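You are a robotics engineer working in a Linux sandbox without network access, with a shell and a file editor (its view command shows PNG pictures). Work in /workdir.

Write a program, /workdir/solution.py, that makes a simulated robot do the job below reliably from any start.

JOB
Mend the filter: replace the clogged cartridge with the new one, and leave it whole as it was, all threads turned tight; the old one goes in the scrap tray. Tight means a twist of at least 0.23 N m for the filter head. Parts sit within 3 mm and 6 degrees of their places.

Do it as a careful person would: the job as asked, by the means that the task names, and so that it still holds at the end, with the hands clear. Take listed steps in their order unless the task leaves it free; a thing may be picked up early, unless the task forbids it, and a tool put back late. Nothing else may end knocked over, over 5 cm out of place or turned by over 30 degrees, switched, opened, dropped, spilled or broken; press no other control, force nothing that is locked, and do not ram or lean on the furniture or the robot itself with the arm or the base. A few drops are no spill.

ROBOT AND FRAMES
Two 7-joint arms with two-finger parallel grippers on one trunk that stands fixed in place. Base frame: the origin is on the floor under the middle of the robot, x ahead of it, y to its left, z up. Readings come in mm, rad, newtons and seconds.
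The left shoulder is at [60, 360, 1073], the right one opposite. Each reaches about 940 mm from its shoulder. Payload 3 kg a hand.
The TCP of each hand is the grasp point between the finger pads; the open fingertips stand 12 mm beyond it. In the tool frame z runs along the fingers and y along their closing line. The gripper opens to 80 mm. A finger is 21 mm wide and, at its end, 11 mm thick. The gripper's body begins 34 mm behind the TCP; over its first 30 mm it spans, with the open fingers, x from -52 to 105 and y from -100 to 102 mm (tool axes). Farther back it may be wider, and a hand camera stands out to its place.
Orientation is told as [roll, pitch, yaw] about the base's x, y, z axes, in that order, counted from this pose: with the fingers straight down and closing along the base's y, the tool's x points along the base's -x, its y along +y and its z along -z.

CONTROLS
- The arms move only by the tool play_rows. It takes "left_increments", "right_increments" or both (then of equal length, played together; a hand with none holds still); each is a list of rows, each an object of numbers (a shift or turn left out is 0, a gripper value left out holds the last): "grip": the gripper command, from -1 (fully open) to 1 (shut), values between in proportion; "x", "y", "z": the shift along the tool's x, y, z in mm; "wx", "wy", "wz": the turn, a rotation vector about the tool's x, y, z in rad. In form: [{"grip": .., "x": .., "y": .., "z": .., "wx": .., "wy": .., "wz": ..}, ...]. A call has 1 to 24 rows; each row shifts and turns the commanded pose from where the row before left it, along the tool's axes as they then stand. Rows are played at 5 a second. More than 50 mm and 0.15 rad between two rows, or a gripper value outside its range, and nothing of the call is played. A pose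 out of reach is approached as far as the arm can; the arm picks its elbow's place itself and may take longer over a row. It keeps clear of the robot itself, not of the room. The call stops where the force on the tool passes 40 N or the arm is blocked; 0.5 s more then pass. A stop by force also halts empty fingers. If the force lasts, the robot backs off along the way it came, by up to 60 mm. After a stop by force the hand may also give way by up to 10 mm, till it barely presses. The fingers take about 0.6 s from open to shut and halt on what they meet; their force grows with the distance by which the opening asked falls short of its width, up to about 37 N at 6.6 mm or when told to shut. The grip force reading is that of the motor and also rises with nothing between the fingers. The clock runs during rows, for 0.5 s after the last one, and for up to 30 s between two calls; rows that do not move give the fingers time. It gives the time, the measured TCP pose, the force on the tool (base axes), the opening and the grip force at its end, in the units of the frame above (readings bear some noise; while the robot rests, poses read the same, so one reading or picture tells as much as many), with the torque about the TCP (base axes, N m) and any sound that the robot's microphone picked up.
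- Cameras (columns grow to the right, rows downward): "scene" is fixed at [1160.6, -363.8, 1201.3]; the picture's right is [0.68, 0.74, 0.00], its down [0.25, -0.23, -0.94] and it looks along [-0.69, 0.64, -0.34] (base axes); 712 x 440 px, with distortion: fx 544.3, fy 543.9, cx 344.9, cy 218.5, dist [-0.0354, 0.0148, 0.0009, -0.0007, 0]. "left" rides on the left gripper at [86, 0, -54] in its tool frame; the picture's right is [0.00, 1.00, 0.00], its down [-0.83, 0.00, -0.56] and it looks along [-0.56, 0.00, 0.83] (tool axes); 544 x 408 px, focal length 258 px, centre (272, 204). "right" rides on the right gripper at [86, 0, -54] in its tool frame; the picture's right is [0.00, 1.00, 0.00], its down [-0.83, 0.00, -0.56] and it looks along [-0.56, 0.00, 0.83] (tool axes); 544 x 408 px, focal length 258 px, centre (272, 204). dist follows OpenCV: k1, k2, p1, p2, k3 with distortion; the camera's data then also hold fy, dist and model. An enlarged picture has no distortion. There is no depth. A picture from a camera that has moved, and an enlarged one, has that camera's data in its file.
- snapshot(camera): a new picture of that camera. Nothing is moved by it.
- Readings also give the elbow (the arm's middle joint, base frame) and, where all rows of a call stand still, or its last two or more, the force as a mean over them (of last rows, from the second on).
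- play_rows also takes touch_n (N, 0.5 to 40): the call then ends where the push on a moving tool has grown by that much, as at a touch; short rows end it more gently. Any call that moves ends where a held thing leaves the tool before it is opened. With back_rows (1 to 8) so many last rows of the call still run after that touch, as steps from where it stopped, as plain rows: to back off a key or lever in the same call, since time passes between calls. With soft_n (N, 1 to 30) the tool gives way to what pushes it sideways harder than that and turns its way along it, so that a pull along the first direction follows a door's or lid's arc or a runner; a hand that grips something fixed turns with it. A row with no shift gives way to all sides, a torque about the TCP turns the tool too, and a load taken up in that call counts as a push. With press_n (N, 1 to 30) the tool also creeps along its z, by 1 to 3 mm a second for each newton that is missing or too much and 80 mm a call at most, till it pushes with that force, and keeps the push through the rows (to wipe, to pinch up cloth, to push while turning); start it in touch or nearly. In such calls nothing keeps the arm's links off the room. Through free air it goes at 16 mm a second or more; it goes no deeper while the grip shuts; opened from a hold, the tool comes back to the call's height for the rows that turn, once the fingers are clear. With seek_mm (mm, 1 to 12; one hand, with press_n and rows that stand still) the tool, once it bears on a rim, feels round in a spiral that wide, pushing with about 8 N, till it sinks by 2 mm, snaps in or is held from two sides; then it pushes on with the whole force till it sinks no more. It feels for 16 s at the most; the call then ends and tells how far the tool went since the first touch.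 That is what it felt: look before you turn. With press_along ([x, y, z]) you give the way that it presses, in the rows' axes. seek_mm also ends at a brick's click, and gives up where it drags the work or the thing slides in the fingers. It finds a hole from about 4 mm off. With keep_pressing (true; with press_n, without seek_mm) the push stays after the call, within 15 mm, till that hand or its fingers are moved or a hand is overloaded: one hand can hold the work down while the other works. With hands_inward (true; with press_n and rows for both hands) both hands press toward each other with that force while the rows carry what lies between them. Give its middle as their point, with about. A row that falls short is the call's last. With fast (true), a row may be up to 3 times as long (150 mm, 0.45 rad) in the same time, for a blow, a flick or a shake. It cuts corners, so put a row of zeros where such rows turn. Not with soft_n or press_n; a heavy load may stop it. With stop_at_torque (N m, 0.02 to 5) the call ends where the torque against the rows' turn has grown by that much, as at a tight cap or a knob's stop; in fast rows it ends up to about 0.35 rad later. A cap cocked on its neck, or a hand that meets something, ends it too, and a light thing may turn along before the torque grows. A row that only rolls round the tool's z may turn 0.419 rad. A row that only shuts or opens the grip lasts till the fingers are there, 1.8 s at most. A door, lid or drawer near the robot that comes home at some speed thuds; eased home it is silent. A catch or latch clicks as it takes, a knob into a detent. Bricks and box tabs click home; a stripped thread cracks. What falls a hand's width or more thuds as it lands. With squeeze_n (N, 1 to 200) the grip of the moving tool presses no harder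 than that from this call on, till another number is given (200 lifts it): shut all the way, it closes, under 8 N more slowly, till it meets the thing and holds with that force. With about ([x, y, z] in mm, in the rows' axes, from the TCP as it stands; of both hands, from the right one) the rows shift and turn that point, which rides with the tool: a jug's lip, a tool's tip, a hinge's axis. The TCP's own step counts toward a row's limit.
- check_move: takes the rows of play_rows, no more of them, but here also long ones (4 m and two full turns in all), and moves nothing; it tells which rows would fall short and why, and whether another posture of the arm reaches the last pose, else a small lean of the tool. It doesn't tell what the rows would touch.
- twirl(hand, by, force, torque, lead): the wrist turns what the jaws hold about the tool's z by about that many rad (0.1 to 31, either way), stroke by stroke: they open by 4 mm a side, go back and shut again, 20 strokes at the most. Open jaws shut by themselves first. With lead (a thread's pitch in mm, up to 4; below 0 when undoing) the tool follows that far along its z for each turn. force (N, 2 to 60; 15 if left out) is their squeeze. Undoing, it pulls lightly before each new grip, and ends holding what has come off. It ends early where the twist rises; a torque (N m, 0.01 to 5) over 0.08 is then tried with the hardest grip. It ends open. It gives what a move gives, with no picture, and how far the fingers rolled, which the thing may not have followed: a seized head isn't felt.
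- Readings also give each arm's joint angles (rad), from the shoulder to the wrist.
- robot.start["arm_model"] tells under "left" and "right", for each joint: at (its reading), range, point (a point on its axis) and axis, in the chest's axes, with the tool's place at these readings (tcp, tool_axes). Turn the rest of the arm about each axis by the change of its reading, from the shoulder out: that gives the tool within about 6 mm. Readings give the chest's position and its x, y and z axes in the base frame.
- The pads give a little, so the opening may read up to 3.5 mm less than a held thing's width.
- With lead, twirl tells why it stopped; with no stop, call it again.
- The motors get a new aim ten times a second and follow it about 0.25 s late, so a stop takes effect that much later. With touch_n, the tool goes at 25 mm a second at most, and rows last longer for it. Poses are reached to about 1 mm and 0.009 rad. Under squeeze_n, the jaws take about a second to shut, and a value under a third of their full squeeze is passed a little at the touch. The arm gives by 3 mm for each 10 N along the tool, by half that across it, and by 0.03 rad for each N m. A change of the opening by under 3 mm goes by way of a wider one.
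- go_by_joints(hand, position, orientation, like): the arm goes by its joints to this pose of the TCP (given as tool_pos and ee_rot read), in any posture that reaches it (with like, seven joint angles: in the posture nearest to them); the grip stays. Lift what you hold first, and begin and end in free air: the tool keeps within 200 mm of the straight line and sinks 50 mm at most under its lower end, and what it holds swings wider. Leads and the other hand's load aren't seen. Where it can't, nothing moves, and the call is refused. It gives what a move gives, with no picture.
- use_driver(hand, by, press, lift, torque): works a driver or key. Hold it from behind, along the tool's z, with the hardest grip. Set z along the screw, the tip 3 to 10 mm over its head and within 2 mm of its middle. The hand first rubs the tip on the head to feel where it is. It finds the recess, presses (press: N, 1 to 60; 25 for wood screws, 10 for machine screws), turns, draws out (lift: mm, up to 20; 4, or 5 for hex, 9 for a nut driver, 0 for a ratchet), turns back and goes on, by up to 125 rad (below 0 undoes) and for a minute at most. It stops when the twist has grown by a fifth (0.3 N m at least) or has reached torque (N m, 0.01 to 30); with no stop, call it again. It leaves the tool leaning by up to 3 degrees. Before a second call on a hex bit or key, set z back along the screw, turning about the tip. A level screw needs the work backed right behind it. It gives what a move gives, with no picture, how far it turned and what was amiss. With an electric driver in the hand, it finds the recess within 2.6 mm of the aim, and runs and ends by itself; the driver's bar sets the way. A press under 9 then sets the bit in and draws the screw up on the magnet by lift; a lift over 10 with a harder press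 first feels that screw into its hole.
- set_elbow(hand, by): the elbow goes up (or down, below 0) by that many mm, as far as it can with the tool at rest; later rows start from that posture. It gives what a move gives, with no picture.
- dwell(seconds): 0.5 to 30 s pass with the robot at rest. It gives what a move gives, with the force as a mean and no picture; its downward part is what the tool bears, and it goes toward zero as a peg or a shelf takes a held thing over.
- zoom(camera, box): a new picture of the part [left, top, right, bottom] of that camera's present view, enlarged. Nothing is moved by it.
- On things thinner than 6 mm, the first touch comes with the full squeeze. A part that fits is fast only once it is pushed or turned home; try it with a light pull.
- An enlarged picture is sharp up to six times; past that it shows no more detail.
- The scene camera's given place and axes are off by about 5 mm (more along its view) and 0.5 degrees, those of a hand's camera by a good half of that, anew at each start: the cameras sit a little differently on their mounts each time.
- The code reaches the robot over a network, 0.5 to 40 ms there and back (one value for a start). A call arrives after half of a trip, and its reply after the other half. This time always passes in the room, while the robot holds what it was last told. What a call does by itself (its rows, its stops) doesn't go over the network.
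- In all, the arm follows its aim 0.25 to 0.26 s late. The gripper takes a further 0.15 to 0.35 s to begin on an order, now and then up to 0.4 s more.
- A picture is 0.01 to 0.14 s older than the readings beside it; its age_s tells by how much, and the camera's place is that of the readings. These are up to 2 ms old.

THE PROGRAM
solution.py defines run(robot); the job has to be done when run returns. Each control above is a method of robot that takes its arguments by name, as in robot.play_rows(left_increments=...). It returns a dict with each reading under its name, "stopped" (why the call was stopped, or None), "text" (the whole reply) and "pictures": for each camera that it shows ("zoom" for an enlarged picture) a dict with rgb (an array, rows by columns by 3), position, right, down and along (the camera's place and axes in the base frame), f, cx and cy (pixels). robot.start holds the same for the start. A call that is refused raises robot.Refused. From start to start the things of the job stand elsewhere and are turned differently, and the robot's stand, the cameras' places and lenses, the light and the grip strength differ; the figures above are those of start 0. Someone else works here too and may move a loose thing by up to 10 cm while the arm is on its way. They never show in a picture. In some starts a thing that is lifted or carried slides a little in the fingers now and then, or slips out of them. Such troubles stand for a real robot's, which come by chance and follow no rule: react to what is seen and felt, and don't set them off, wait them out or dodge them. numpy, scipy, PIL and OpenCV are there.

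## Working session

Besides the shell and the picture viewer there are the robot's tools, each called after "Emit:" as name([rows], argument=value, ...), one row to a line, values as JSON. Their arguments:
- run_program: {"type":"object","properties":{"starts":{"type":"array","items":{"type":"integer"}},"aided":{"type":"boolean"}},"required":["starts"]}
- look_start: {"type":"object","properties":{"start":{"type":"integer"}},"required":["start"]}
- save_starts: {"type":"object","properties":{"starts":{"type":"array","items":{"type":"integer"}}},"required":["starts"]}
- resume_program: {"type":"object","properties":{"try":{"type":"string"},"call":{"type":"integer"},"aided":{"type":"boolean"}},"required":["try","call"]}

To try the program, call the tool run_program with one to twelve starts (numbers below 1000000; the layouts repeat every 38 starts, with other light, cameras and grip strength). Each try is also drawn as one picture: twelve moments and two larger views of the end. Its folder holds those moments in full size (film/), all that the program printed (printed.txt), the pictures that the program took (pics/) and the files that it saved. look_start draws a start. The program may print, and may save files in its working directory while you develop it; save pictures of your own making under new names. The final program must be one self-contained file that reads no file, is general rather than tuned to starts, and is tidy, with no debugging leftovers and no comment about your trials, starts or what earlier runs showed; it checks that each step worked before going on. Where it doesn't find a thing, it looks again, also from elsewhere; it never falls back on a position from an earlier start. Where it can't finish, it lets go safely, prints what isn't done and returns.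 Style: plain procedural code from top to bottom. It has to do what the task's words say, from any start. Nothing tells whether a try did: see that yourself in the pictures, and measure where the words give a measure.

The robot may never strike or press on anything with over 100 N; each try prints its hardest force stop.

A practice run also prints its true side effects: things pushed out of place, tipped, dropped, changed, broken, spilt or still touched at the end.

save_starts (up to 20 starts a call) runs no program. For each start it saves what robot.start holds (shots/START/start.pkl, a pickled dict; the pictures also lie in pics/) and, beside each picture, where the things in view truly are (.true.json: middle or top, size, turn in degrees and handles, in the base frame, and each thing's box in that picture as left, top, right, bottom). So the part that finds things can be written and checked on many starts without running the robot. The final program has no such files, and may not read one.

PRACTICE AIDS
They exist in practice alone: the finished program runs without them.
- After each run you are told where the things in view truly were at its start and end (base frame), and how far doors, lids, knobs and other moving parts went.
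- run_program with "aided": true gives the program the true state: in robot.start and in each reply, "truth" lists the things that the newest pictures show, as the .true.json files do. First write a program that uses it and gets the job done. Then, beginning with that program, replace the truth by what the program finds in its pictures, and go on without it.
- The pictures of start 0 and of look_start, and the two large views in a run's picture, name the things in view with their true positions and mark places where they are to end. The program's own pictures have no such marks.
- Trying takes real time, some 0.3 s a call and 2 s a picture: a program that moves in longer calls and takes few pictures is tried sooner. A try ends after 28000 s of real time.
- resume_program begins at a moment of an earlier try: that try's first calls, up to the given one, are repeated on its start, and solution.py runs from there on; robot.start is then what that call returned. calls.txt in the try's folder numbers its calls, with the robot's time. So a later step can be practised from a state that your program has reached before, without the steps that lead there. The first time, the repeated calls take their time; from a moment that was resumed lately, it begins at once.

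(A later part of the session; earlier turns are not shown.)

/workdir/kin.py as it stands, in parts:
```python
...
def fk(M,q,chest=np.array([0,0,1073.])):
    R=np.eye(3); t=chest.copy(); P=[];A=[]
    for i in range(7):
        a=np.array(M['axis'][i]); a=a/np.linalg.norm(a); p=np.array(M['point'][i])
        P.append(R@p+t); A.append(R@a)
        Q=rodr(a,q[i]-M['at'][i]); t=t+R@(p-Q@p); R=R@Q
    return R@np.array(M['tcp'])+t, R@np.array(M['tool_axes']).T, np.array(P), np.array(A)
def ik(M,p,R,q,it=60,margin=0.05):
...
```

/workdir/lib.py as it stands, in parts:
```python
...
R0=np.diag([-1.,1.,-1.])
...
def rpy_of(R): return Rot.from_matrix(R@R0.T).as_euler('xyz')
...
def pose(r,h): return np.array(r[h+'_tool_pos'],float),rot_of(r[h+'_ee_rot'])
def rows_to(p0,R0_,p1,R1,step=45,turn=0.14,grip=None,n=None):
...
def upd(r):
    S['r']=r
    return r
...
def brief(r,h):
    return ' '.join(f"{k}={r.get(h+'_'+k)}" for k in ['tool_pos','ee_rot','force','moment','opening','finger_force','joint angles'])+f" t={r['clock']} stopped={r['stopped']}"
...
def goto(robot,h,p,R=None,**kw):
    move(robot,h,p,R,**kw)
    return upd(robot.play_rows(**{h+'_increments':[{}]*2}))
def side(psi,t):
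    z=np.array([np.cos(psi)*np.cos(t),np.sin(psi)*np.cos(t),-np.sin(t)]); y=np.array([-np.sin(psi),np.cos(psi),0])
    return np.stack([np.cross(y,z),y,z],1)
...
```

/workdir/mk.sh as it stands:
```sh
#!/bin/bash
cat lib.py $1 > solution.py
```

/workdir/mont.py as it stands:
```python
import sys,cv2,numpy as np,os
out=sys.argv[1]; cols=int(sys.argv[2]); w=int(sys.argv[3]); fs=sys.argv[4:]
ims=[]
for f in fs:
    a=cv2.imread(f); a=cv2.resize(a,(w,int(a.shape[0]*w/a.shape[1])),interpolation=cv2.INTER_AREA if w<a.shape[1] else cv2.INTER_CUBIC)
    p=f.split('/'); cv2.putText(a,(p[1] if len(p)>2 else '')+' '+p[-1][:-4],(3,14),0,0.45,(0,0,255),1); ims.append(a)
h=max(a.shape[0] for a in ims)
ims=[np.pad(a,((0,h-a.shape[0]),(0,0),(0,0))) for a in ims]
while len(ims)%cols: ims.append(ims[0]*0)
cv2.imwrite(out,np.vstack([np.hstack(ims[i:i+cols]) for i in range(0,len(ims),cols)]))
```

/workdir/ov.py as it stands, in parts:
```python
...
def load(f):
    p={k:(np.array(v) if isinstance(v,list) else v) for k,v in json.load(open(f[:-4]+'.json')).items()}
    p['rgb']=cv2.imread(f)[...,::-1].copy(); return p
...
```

View /workdir/v/a.png

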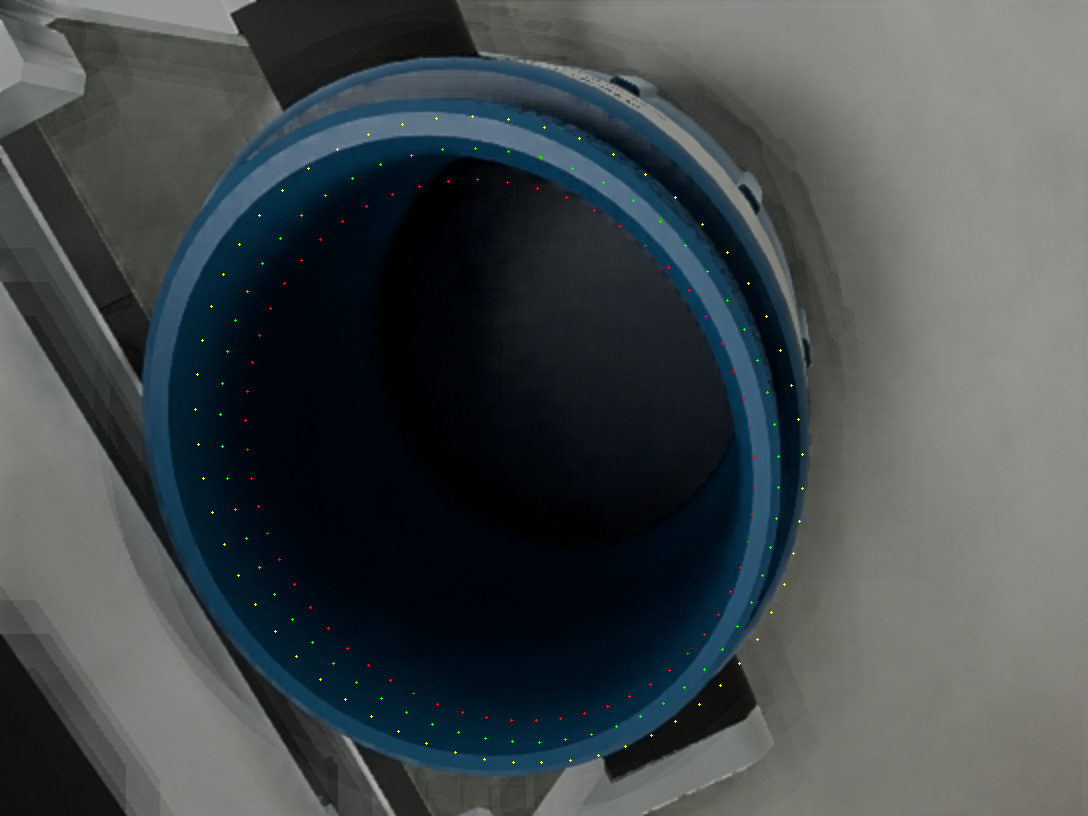

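```bash
cd /workdir; grep -v -E "^(chest|left_|right_(ee|fing|elb|joint))" runs/009_start3/printed.txt | head -30 | cut -c1-250; sed -n '136,146p;186,200p' runs/009_start3/calls.txt | tr '\n' ';'; echo; sed -n '136,146p;186,200p' runs/008_start3/calls.txt| tr '\n' ';'
```

```text
  fine right [692.  42. 940.] err 2.1 -> [-0.4 -0.2  0.5]
  fine right [692.  42. 872.] err 2.0 -> [ 0.3 -0.5  0.4]
r p=[692.2, 41.5, 872.4] rot=[0.005, 0.005, 0.0] F=[0.13, 0.02, -0.01] M=[-0.03, 0.02, 0.01] w=40.8 ff=35.7 q7=0.459 
r p=[693.7, 41.8, 964.1] rot=[0.005, 0.005, 0.0] F=[-0.28, -0.43, -0.69] M=[0.02, 0.01, 0.0] w=40.8 ff=35.7 q7=0.476 
  fine right [582.3  60.5 958. ] err 2.7 -> [ 1.1 -0.1  0.4]
    filter bowl [581.0, 60.0, 819.0] yaw 0.0 tilt 0 | new cartridge [603.0, 60.0, 921.0] yaw -38.0 tilt 29 | filter head [688.0, 139.0, 814.0] yaw 159.0 tilt 0 | clogged cartridge [580.0, 60.0, 836.0] yaw 5.0 tilt 2
STOPPED stopped in row 9 (right hand): the force on the tool changed by as much as was asked; the commanded pose now lies on the row's line, as far along as the tool got
clock: 275.1
right_tool_pos: [583.8, 60.1, 936.1]
right_force: [0.5, 0.5, -0.3]
right_moment: [0.03, 0.0, -0.02]
right_opening: 40.8
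right joints allow a turn about the tool's z of: [1.745, -4.712]
stopped in row 9 (right hand): the force on the tool changed by as much as was asked; the commanded pose now lies on the row's line, as far along as the tool got
    filter bowl [581.0, 60.0, 819.0] yaw 0.0 tilt 0 | new cartridge [611.0, 60.0, 905.0] yaw -43.0 tilt 42 | filter head [688.0, 139.0, 814.0] yaw 159.0 tilt 0 | clogged cartridge [581.0, 60.0, 835.0] yaw 5.0 tilt 0
    filter bowl [580.0, 60.0, 819.0] yaw 0.0 tilt 0 | new cartridge [722.0, 91.0, 801.0] yaw -53.0 tilt 90 | filter head [688.0, 139.0, 814.0] yaw 159.0 tilt 0 | clogged cartridge [581.0, 60.0, 835.0] yaw 5.0 tilt 0
STOPPED stopped in row 3 (left hand): the arm was blocked (arm near the other arm); the commanded pose is now the measured one
  fine right [688. 139. 839.] err 110.0 -> [ 1.1 -1.3 45.2]
r p=[689.1, 137.7, 884.2] rot=[0.0, 0.0, -0.365] F=[-0.16, -0.18, 0.07] M=[-0.02, 0.0, 0.0] w=0.0 ff=28.1 q7=1.035 
r p=[687.1, 137.1, 965.0] rot=[0.0, 0.0, -0.365] F=[0.24, 0.23, -0.06] M=[-0.02, -0.05, 0.02] w=0.0 ff=28.0 q7=1.035 
  fine right [582.3  60.5 965. ] err 2.4 -> [-0.5 -0.4  0.5]
  fine right [582.3  60.5 955. ] err 0.9 -> [-0.2 -0.1 -0.8]
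    filter bowl [580.0, 59.0, 819.0] yaw 0.0 tilt 0 | new cartridge [722.0, 91.0, 801.0] yaw -53.0 tilt 90 | filter head [688.0, 139.0, 814.0] yaw 159.0 tilt 0 | clogged cartridge [581.0, 59.0, 835.0] yaw 5.0 tilt 0
clock: 304.3
right_tool_pos: [581.0, 60.1, 899.3]
right_force: [0.6, -0.2, 0.1]
right_moment: [0.02, 0.02, 0.0]
right_opening: 0.0
right joints allow a turn about the tool's z of: [4.363, -2.094]
stops so far: 1
136 197.4 s zoom;137 199.3 s play_rows;138 199.3 s zoom;139 201.2 s play_rows;140 201.2 s zoom;141 203.1 s play_rows;142 203.1 s zoom;143 204.2 s dwell;144 204.2 s snapshot;145 206.4 s play_rows;146 207.3 s play_rows;186 246.7 s play_rows;187 247.6 s play_rows;188 250.1 s play_rows;189 251.4 s play_rows;190 252.3 s play_rows;191 253.2 s play_rows;192 253.2 s zoom;193 253.2 s snapshot;194 253.3 s zoom;195 254.3 s dwell;196 254.3 s snapshot;197 257.2 s play_rows;198 258.1 s play_rows;199 258.8 s play_rows;200 259.7 s play_rows;
136 197.4 s zoom;137 199.3 s play_rows;138 199.3 s zoom;139 201.2 s play_rows;140 201.2 s zoom;141 203.1 s play_rows;142 203.1 s zoom;143 204.2 s dwell;144 204.2 s snapshot;145 206.4 s play_rows;146 207.3 s play_rows;186 247.5 s play_rows;187 248.4 s play_rows;188 250.6 s play_rows;189 251.7 s play_rows;190 252.6 s play_rows;191 253.4 s play_rows;192 253.5 s zoom;193 253.5 s snapshot;194 253.5 s zoom;195 258.6 s play_rows;196 259.5 s play_rows;197 259.5 s snapshot;198 259.5 s zoom;199 260.8 s play_rows;200 261.7 s play_rows;
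```

View /workdir/runs/009_start3/film.png

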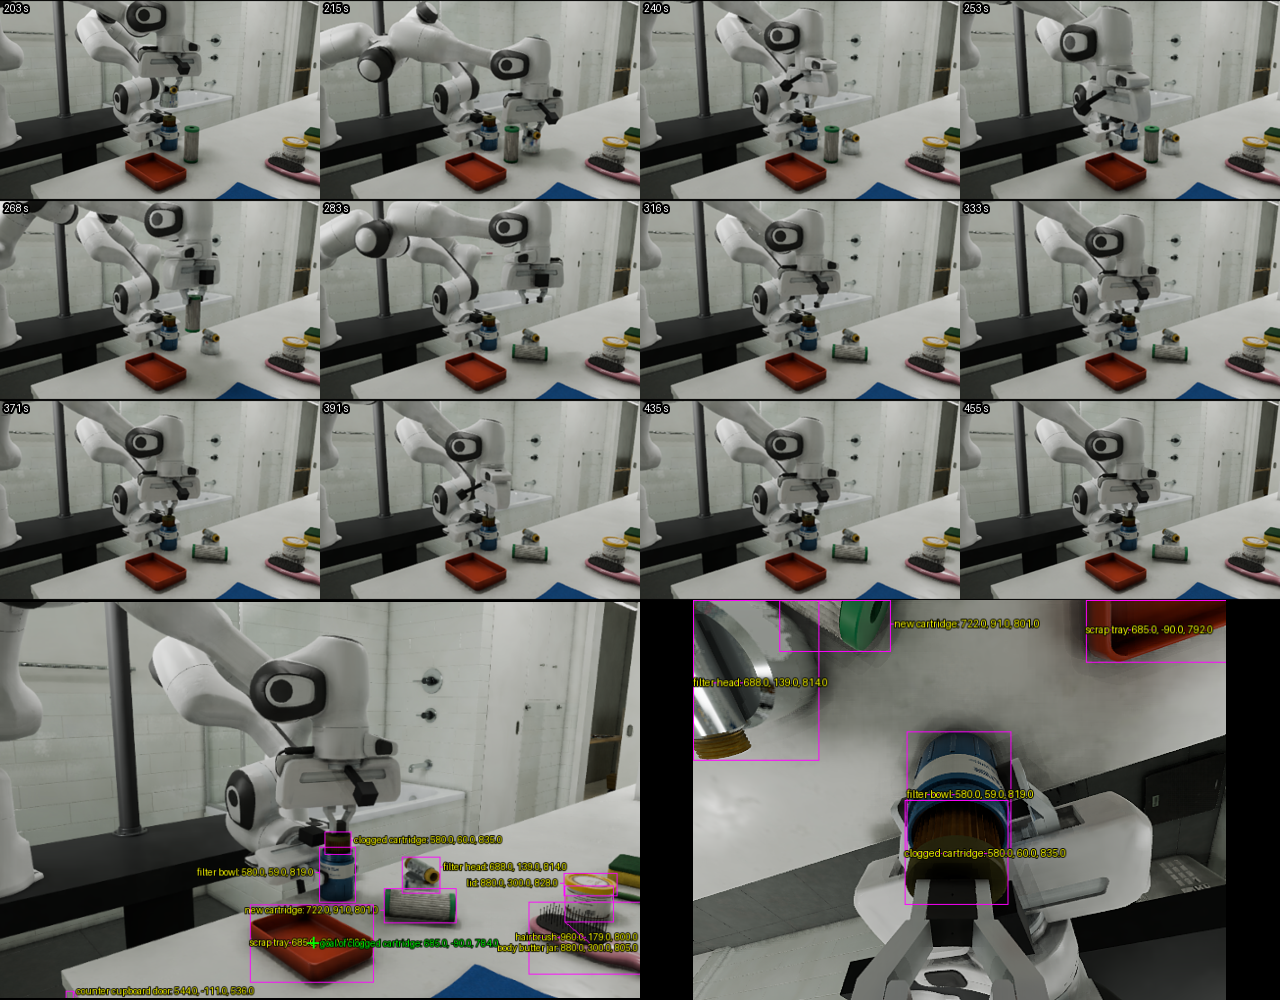

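```bash
cd /workdir; cat > e8.py <<'EOF'
def run(robot):
    r=upd(robot.dwell(seconds=0.5))
    for h,s in [('left',1),('right',-1)]:
        r=goto(robot,h,[380,360*s,1130],R0); print(brief(r,h))
    RA=side(0,0.14)
    first=True
    for h,s in [('left',1),('right',-1)]:
        q0=r[h+'_joint angles']
        t0=r['clock']
        r=upd(robot.go_by_joints(hand=h,position=[420,60*s,1060],orientation=rpy_of(RA).tolist(),like=[1.7,0.6,-0.7,2.3,-2.2,0.8,-2.9])); print(brief(r,h),r[h+'_elbow'],r['clock']-t0)
        robot.snapshot(camera='scene')
        p0,Ra=pose(r,h)
        for x in [537,637,737]:
            for y in [-200,-150,-100,-50,0,50,100,150,200,250,300]:
                pre=np.array([x-90,y*s,900.]); lo=np.array([x-70,y*s,824.]); 
                rs=rows_to(p0,Ra,pre,RA,n=10)+rows_to(pre,RA,lo,RA,n=2)+rows_to(lo,RA,lo+[70,0,0],RA,n=3)
                c=robot.check_move(**{h+'_increments':rs})
                if first: print(c); first=False
                print(h,x,y*s,c['text'][:200].replace('\n',' / '))
        r=upd(robot.go_by_joints(hand=h,position=[380,360*s,1130],orientation=[0,0,0],like=q0)); print(brief(r,h))
EOF
./mk.sh e8.py
```

```text
(no output)
```

Emit:
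run_program(starts=[2])

```text
start 2: the program ran to its end; ended at 30 s after 77 calls; force stops 0; side effects: none; picture: runs/010_start2/film.png
truly, at the start (base frame, mm): filter bowl middle [600.0, -10.0, 819.0], turned -34.0 degrees; new cartridge middle [725.0, -96.0, 830.0], turned -124.0 degrees; filter head middle [600.0, -10.0, 879.0], turned -34.0 degrees; tray top [610.0, -215.0, 784.0], turned 0.0 degrees; scrap tray middle [610.0, -215.0, 792.0], turned 0.0 degrees
truly, at the end (base frame, mm): filter bowl middle [600.0, -10.0, 819.0], turned -34.0 degrees; new cartridge middle [725.0, -96.0, 830.0], turned -124.0 degrees; filter head middle [600.0, -10.0, 879.0], turned -34.0 degrees; tray top [610.0, -215.0, 784.0], turned 0.0 degrees; scrap tray middle [610.0, -215.0, 792.0], turned 0.0 degrees
, 1.312, 0.096] t=18.6 stopped=None
tool_pos=[419.9, -60.2, 1059.8] ee_rot=[0.003, -1.431, 0.0] force=[-0.3, -0.6, -0.4] moment=[0.01, 0.04, -0.01] opening=79.9 finger_force=0.0 joint angles=[-0.08, -0.55, 1.005, 2.705, -1.841, 0.679, -3.641] t=24.2 stopped=None [-62.8, -282.1, 1365.6] 5.599999999999998
right 537 200 right hand would fall short: row 8, 9, 10 (row 8: joint 7 at its end (1 is at the shoulder); short by 15.0 mm and 0.0 rad; another posture of the arm reaches the last pose)
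right 537 150 every row is in reach
right 537 100 every row is in reach
right 537 50 every row is in reach
right 537 0 every row is in reach
right 537 -50 every row is in reach
right 537 -100 every row is in reach
right 537 -150 every row is in reach
right 537 -200 every row is in reach
right 537 -250 every row is in reach
right 537 -300 right hand would fall short: row 11, 12 (row 11: the arm would meet the robot's body; short by 38.0 mm and 0.0 rad; another posture of the arm reaches the last pose)
right 637 200 right hand would fall short: row 9, 10 (row 9: joint 7 at its end (1 is at the shoulder); short by 30.0 mm and 0.0 rad; another posture of the arm reaches the last pose)
right 637 150 every row is in reach
right 637 100 every row is in reach
right 637 50 every row is in reach
right 637 0 every row is in reach
right 637 -50 every row is in reach
right 637 -100 every row is in reach
right 637 -150 every row is in reach
right 637 -200 every row is in reach
right 637 -250 every row is in reach
right 637 -300 every row is in reach
right 737 200 right hand would fall short: row 8, 9, 10 (row 8: joint 7 at its end (1 is at the shoulder); short by 12.0 mm and 0.0 rad; another posture of the arm reaches the last pose)
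right 737 150 right hand would fall short: row 10, 14, 15 (row 10: joint 7 at its end (1 is at the shoulder); short by 7.0 mm and 0.0 rad; no clear posture reaches the last pose from here; it does with the tool tur
right 737 100 every row is in reach
right 737 50 every row is in reach
right 737 0 every row is in reach
right 737 -50 every row is in reach
right 737 -100 every row is in reach
right 737 -150 every row is in reach
right 737 -200 every row is in reach
right 737 -250 every row is in reach
right 737 -300 every row is in reach
tool_pos=[379.7, -359.9, 1130.2] ee_rot=[-0.002, 0.002, 0.0] force=[-1.1, 0.7, -0.3] moment=[-0.01, -0.01, -0.01] opening=79.9 finger_force=0.0 joint angles=[0.016, -0.768, -0.014, 2.602, -0.01, 1.309, 0.01] t=30.3 stopped=None
```

```bash
cd /workdir; head -39 runs/010_start2/printed.txt | cut -c1-260 | grep -v "every row is in reach$"; python3 - <<'EOF'
from kin import *
np.set_printoptions(precision=2,suppress=True,linewidth=200)
d=pickle.load(open('shots/0/start.pkl','rb')); rng=np.random.default_rng(0)
M=d['arm_model']['right']; lo,hi=np.array(M['range']).T
for P in [(420,-60,1060),(440,-100,1030),(460,-60,1000),(480,-80,1050)]:
    sol=[q for q in (ik(M,np.array(P,float),side(0,0.14),np.array([1.7,.6,-.7,2.3,-2.2,.8,-2.9])+rng.normal(0,.5,7)) for _ in range(40)) if q is not None]
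    sol.sort(key=lambda q:-np.minimum(q-lo,hi-q).min())
    print(P)
    for q in sol[:3]:
        q0=np.array([0.016,-0.77,0,2.6,0,1.31,0]); 
        low=min((lambda p,R:min((p+R@np.array(c))[2] for c in [(0,0,12),(110,0,-65),(0,102,-34),(0,-102,-34),(-52,0,-46)]))(*fk(M,q0+(q-q0)*s)[:2]) for s in np.linspace(0,1,30))
        print('  ',q,np.minimum(q-lo,hi-q).min().round(2),fk(M,q)[2][3].round(),low.round(), np.array([fk(M,q0+(q-q0)*s)[0] for s in np.linspace(0,1,30)]).max(0).round())
EOF
python3 mont.py v/a.png 3 600 runs/010_start2/film/{02,03,04,06,08,09}*.png
```

```text
tool_pos=[380.3, 359.9, 1128.8] ee_rot=[0.0, 0.0, 0.0] force=[-0.4, 1.0, -0.3] moment=[0.01, -0.01, -0.02] opening=80.2 finger_force=0.0 joint angles=[0.185, -0.777, -0.148, 2.604, -0.108, 1.309, 0.106] t=3.9 stopped=None
tool_pos=[380.5, -358.1, 1127.9] ee_rot=[0.0, 0.0, 0.0] force=[-0.9, 0.4, 0.1] moment=[0.01, 0.0, 0.01] opening=79.9 finger_force=0.0 joint angles=[0.03, -0.766, -0.019, 2.608, -0.014, 1.3, 0.019] t=6.5 stopped=None
tool_pos=[420.0, 59.7, 1060.4] ee_rot=[0.033, -1.428, -0.03] force=[0.1, 0.0, 0.2] moment=[-0.03, 0.0, 0.02] opening=80.2 finger_force=0.0 joint angles=[-0.075, -0.546, 1.0, 2.704, -1.831, 0.682, -3.656] t=12.3 stopped=None [-58.5, 279.7, 1365.0] 5.80000000000
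{'stopped': None, 'text': 'left hand would fall short: row 8, 9, 10 (row 8: joint 7 at its end (1 is at the shoulder); short by 4.0 mm and 0.0 rad; another posture of the arm reaches the last pose)', 'left hand would fall short': 'row 8, 9, 10 (row 8: joint 7 
left 537 -200 left hand would fall short: row 8, 9, 10 (row 8: joint 7 at its end (1 is at the shoulder); short by 4.0 mm and 0.0 rad; another posture of the arm reaches the last pose)
left 637 -200 left hand would fall short: row 9, 10 (row 9: joint 7 at its end (1 is at the shoulder); short by 29.0 mm and 0.0 rad; another posture of the arm reaches the last pose)
left 737 -200 left hand would fall short: row 8, 9, 10 (row 8: joint 7 at its end (1 is at the shoulder); short by 8.0 mm and 0.0 rad; another posture of the arm reaches the last pose)
left 737 -150 left hand would fall short: row 10, 14, 15 (row 10: joint 7 at its end (1 is at the shoulder); short by 3.0 mm and 0.0 rad; no clear posture reaches the last pose from here; it does with the tool turn
tool_pos=[379.8, 360.2, 1130.3] ee_rot=[0.003, 0.0, -0.002] force=[-0.4, -0.8, -0.3] moment=[0.01, 0.03, -0.04] opening=80.2 finger_force=0.0 joint angles=[0.166, -0.775, -0.133, 2.601, -0.099, 1.312, 0.096] t=18.6 stopped=None
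tool_pos=[419.9, -60.2, 1059.8] ee_rot=[0.003, -1.431, 0.0] force=[-0.3, -0.6, -0.4] moment=[0.01, 0.04, -0.01] opening=79.9 finger_force=0.0 joint angles=[-0.08, -0.55, 1.005, 2.705, -1.841, 0.679, -3.641] t=24.2 stopped=None [-62.8, -282.1, 1365.6] 5.5999999
(420, -60, 1060)
   [ 2.55  1.39 -1.76  2.45 -2.46 -0.15 -2.5 ] 0.31 [-151. -121. 1145.] 780.0 [ 511.  -60. 1132.]
   [ 2.55  1.39 -1.77  2.46 -2.4  -0.15 -2.58] 0.31 [-152. -122. 1147.] 780.0 [ 510.  -60. 1132.]
   [ 2.56  1.38 -1.8   2.49 -2.26 -0.14 -2.74] 0.3 [-153. -125. 1151.] 781.0 [ 509.  -60. 1132.]
(440, -100, 1030)
   [ 2.53  1.3  -1.69  2.54 -2.51  0.02 -2.46] 0.34 [-139. -119. 1167.] 769.0 [ 491. -100. 1132.]
   [ 2.57  1.17 -1.76  2.61 -2.24  0.12 -2.84] 0.3 [-135. -137. 1211.] 782.0 [ 487. -100. 1132.]
   [ 2.61  1.04 -1.8   2.66 -2.13  0.23 -3.05] 0.25 [-126. -157. 1249.] 793.0 [ 482. -100. 1132.]
(460, -60, 1000)
   [ 2.43  1.28 -1.62  2.47 -2.15  0.06 -2.79] 0.43 [-115. -101. 1169.] 772.0 [ 510.  -60. 1132.]
   [ 2.43  1.27 -1.62  2.47 -2.15  0.07 -2.8 ] 0.43 [-115. -102. 1171.] 773.0 [ 509.  -60. 1132.]
   [ 2.43  1.27 -1.62  2.48 -2.14  0.07 -2.81] 0.43 [-115. -102. 1172.] 773.0 [ 509.  -60. 1132.]
(480, -80, 1050)
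   [-0.66 -0.94  1.35  2.53 -2.14  0.26 -3.12] 0.51 [ -84. -147. 1274.] 950.0 [ 502.  -80. 1263.]
   [ 2.44  1.07 -1.76  2.49 -2.24  0.15 -2.93] 0.42 [ -94. -124. 1238.] 812.0 [ 529.  -80. 1132.]
   [ 2.45  1.03 -1.76  2.5  -2.21  0.18 -2.99] 0.41 [ -91. -130. 1248.] 815.0 [ 527.  -80. 1132.]
```

View /workdir/v/a.png

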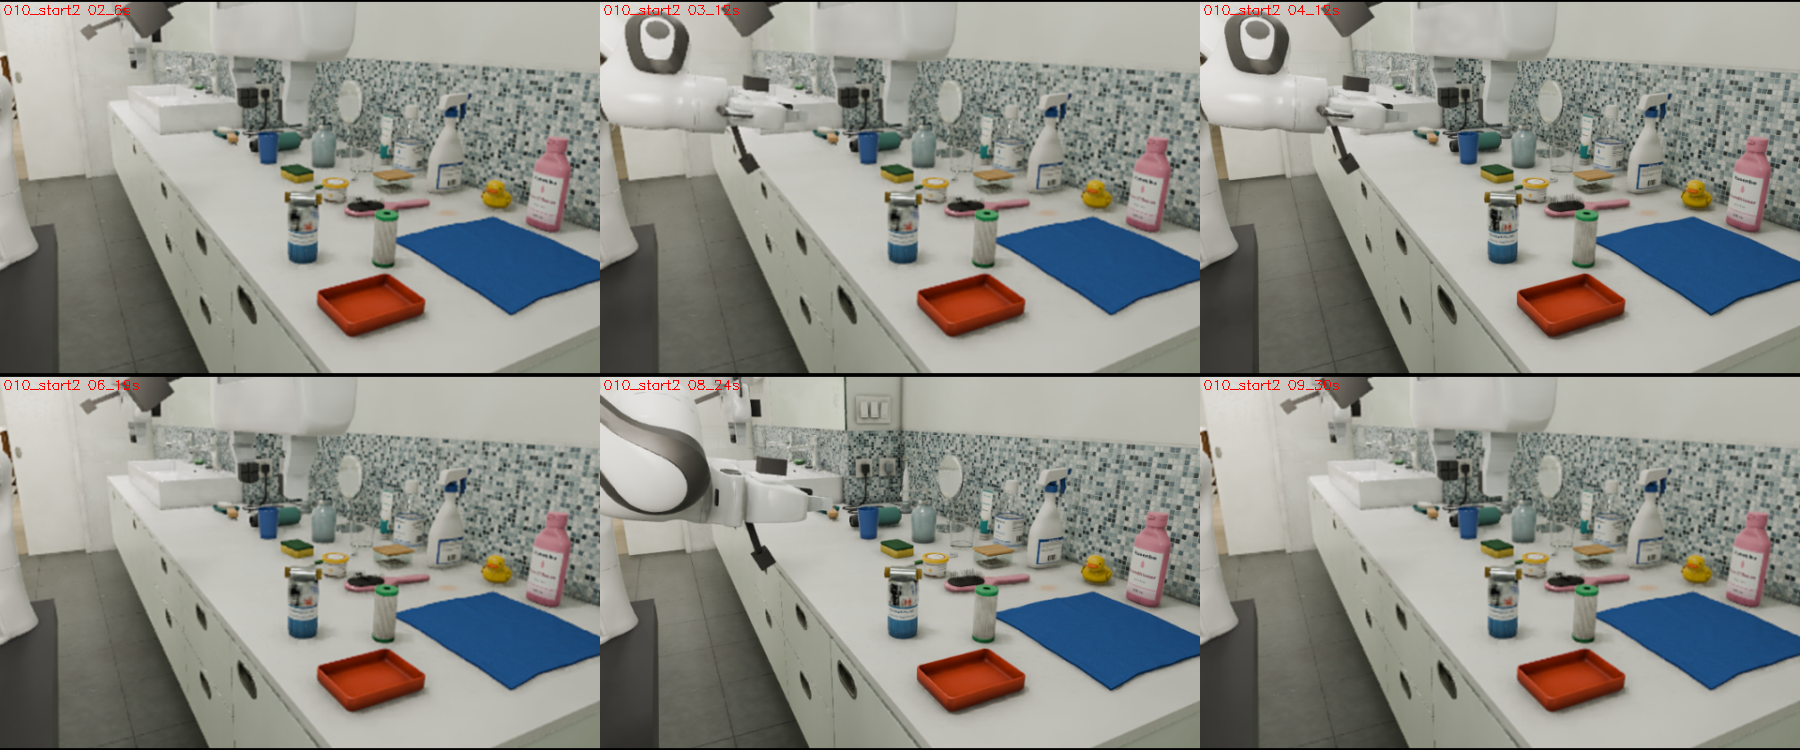

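```bash
cd /workdir; python3 - <<'EOF'
from kin import *
np.set_printoptions(precision=2,suppress=True,linewidth=200)
d=pickle.load(open('shots/0/start.pkl','rb')); rng=np.random.default_rng(0)
M=d['arm_model']['right']; lo,hi=np.array(M['range']).T
C=np.array([(0,50,12),(0,-50,12),(110,0,-65),(94,0,-46),(0,102,-34),(0,-102,-34),(-52,0,-46)])
for P in [(410,-80,900),(420,-80,950),(430,-80,980),(430,-20,950),(430,-140,950)]:
    sol=[q for q in (ik(M,np.array(P,float),side(0,0.14),np.array([1.7,.6,-.7,2.3,-2.2,.8,-2.9])+rng.normal(0,.4,7)) for _ in range(60)) if q is not None]
    sol=[q for q in sol if q[0]>0]
    sol.sort(key=lambda q:q[6])
    print(P)
    for q in sol[::max(1,len(sol)//5)]:
        out=[]
        for q0 in [np.array([0.016,-0.77,0,2.6,0,1.31,0]),ik(M,np.array([400,-150,1130.]),R0,[0.5,-.5,0,2.5,0,1.3,0])]:
            pts=np.vstack([(lambda p,R:p+C@R.T)(*fk(M,q0+(q-q0)*s)[:2]) for s in np.linspace(0,1,30)])
            tc=np.array([fk(M,q0+(q-q0)*s)[0] for s in np.linspace(0,1,30)])
            out+=[pts[pts[:,2]<940][:,0].max().round(),pts[:,2].min().round(),tc[:,2].min().round()]
        print('  ',q,np.minimum(q-lo,hi-q).min().round(2),fk(M,q)[2][3].round(),np.array(out))
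EOF
```

```text
(410, -80, 900)
   [ 0.89  0.18  0.14  2.73 -2.08  1.34 -3.36] 0.29 [ 138. -247. 1369.] [463. 800. 900. 447. 800. 900.]
   [ 1.56  0.21 -0.51  2.72 -2.03  1.23 -3.31] 0.31 [ 102. -224. 1367.] [456. 800. 900. 446. 800. 900.]
   [ 1.74  0.24 -0.69  2.72 -2.02  1.19 -3.29] 0.32 [  88. -216. 1365.] [467. 800. 900. 449. 800. 900.]
   [ 1.98  0.31 -0.92  2.71 -1.99  1.11 -3.25] 0.33 [  62. -202. 1359.] [474. 800. 900. 451. 800. 900.]
   [ 2.17  0.42 -1.09  2.7  -1.95  1.   -3.21] 0.34 [  29. -184. 1346.] [481. 800. 895. 452. 800. 893.]
   [ 2.5   1.1  -1.35  2.64 -1.82  0.39 -2.97] 0.36 [-124. -122. 1201.] [525. 744. 815. 501. 731. 804.]
(420, -80, 950)
   [ 2.54 -0.18 -1.58  2.78 -2.14  1.38 -3.55] 0.1 [ 155. -325. 1384.] [443. 850. 946. 431. 850. 950.]
   [ 1.58  0.01 -0.6   2.76 -2.08  1.23 -3.47] 0.18 [ 106. -289. 1388.] [441. 850. 950. 435. 850. 950.]
   [ 1.8   0.01 -0.82  2.76 -2.08  1.23 -3.47] 0.18 [ 105. -289. 1389.] [441. 850. 950. 435. 850. 950.]
   [ 1.99  0.01 -1.01  2.76 -2.07  1.23 -3.47] 0.18 [ 104. -288. 1388.] [443. 850. 950. 435. 850. 950.]
   [ 2.52  0.3  -1.52  2.73 -1.99  0.98 -3.35] 0.29 [  27. -236. 1373.] [480. 843. 911. 451. 843. 918.]
   [ 2.56  1.08 -1.52  2.66 -1.9   0.32 -3.02] 0.31 [-128. -136. 1218.] [531. 762. 831. 513. 752. 822.]
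(430, -80, 980)
   [ 1.91 -0.15 -0.97  2.77 -2.12  1.28 -3.6 ] 0.05 [ 124. -338. 1392.] [416. 880. 980. 405. 880. 980.]
   [ 1.9  -0.15 -0.96  2.77 -2.12  1.27 -3.6 ] 0.05 [ 124. -338. 1393.] [416. 880. 980. 405. 880. 980.]
   [ 1.63 -0.11 -0.69  2.77 -2.11  1.23 -3.58] 0.07 [ 111. -329. 1394.] [419. 880. 980. 406. 880. 980.]
   [ 0.87 -0.08  0.08  2.76 -2.08  1.17 -3.55] 0.1 [  91. -313. 1395.] [412. 880. 980. 399. 880. 980.]
   [ 2.62  0.66 -1.67  2.7  -1.95  0.63 -3.28] 0.24 [ -61. -196. 1328.] [507. 814. 880. 492. 813. 883.]
(430, -20, 950)
   [ 1.09  0.13 -0.04  2.59 -2.    1.23 -3.52] 0.12 [ 119. -254. 1376.] [437. 850. 950. 426. 850. 950.]
   [ 1.55  0.14 -0.5   2.59 -1.98  1.18 -3.5 ] 0.14 [ 102. -244. 1375.] [443. 850. 950. 443. 850. 950.]
   [ 1.76  0.17 -0.71  2.59 -1.96  1.14 -3.49] 0.16 [  91. -237. 1374.] [459. 850. 950. 445. 850. 950.]
   [ 2.22  0.34 -1.17  2.57 -1.9   0.97 -3.43] 0.22 [  39. -207. 1361.] [480. 850. 935. 456. 850. 935.]
   [ 2.47  0.9  -1.44  2.53 -1.73  0.47 -3.29] 0.36 [ -88. -137. 1260.] [533. 795. 861. 501. 785. 854.]
(430, -140, 950)
   [ 2.08 -0.34 -1.32  2.91 -2.35  1.44 -3.6 ] 0.05 [ 171. -395. 1378.] [444. 850. 950. 444. 850. 950.]
   [ 1.92 -0.21 -1.12  2.9  -2.3   1.34 -3.52] 0.13 [ 140. -363. 1390.] [444. 850. 950. 443. 850. 950.]
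   [ 1.51 -0.12 -0.69  2.89 -2.26  1.26 -3.46] 0.15 [ 114. -337. 1394.] [445. 850. 950. 444. 850. 950.]
   [ 1.29 -0.1  -0.47  2.88 -2.25  1.24 -3.44] 0.15 [ 107. -330. 1395.] [437. 850. 950. 445. 850. 950.]
   [ 2.65  0.36 -1.76  2.84 -2.16  0.93 -3.23] 0.2 [  13. -243. 1374.] [488. 821. 891. 470. 825. 902.]
```

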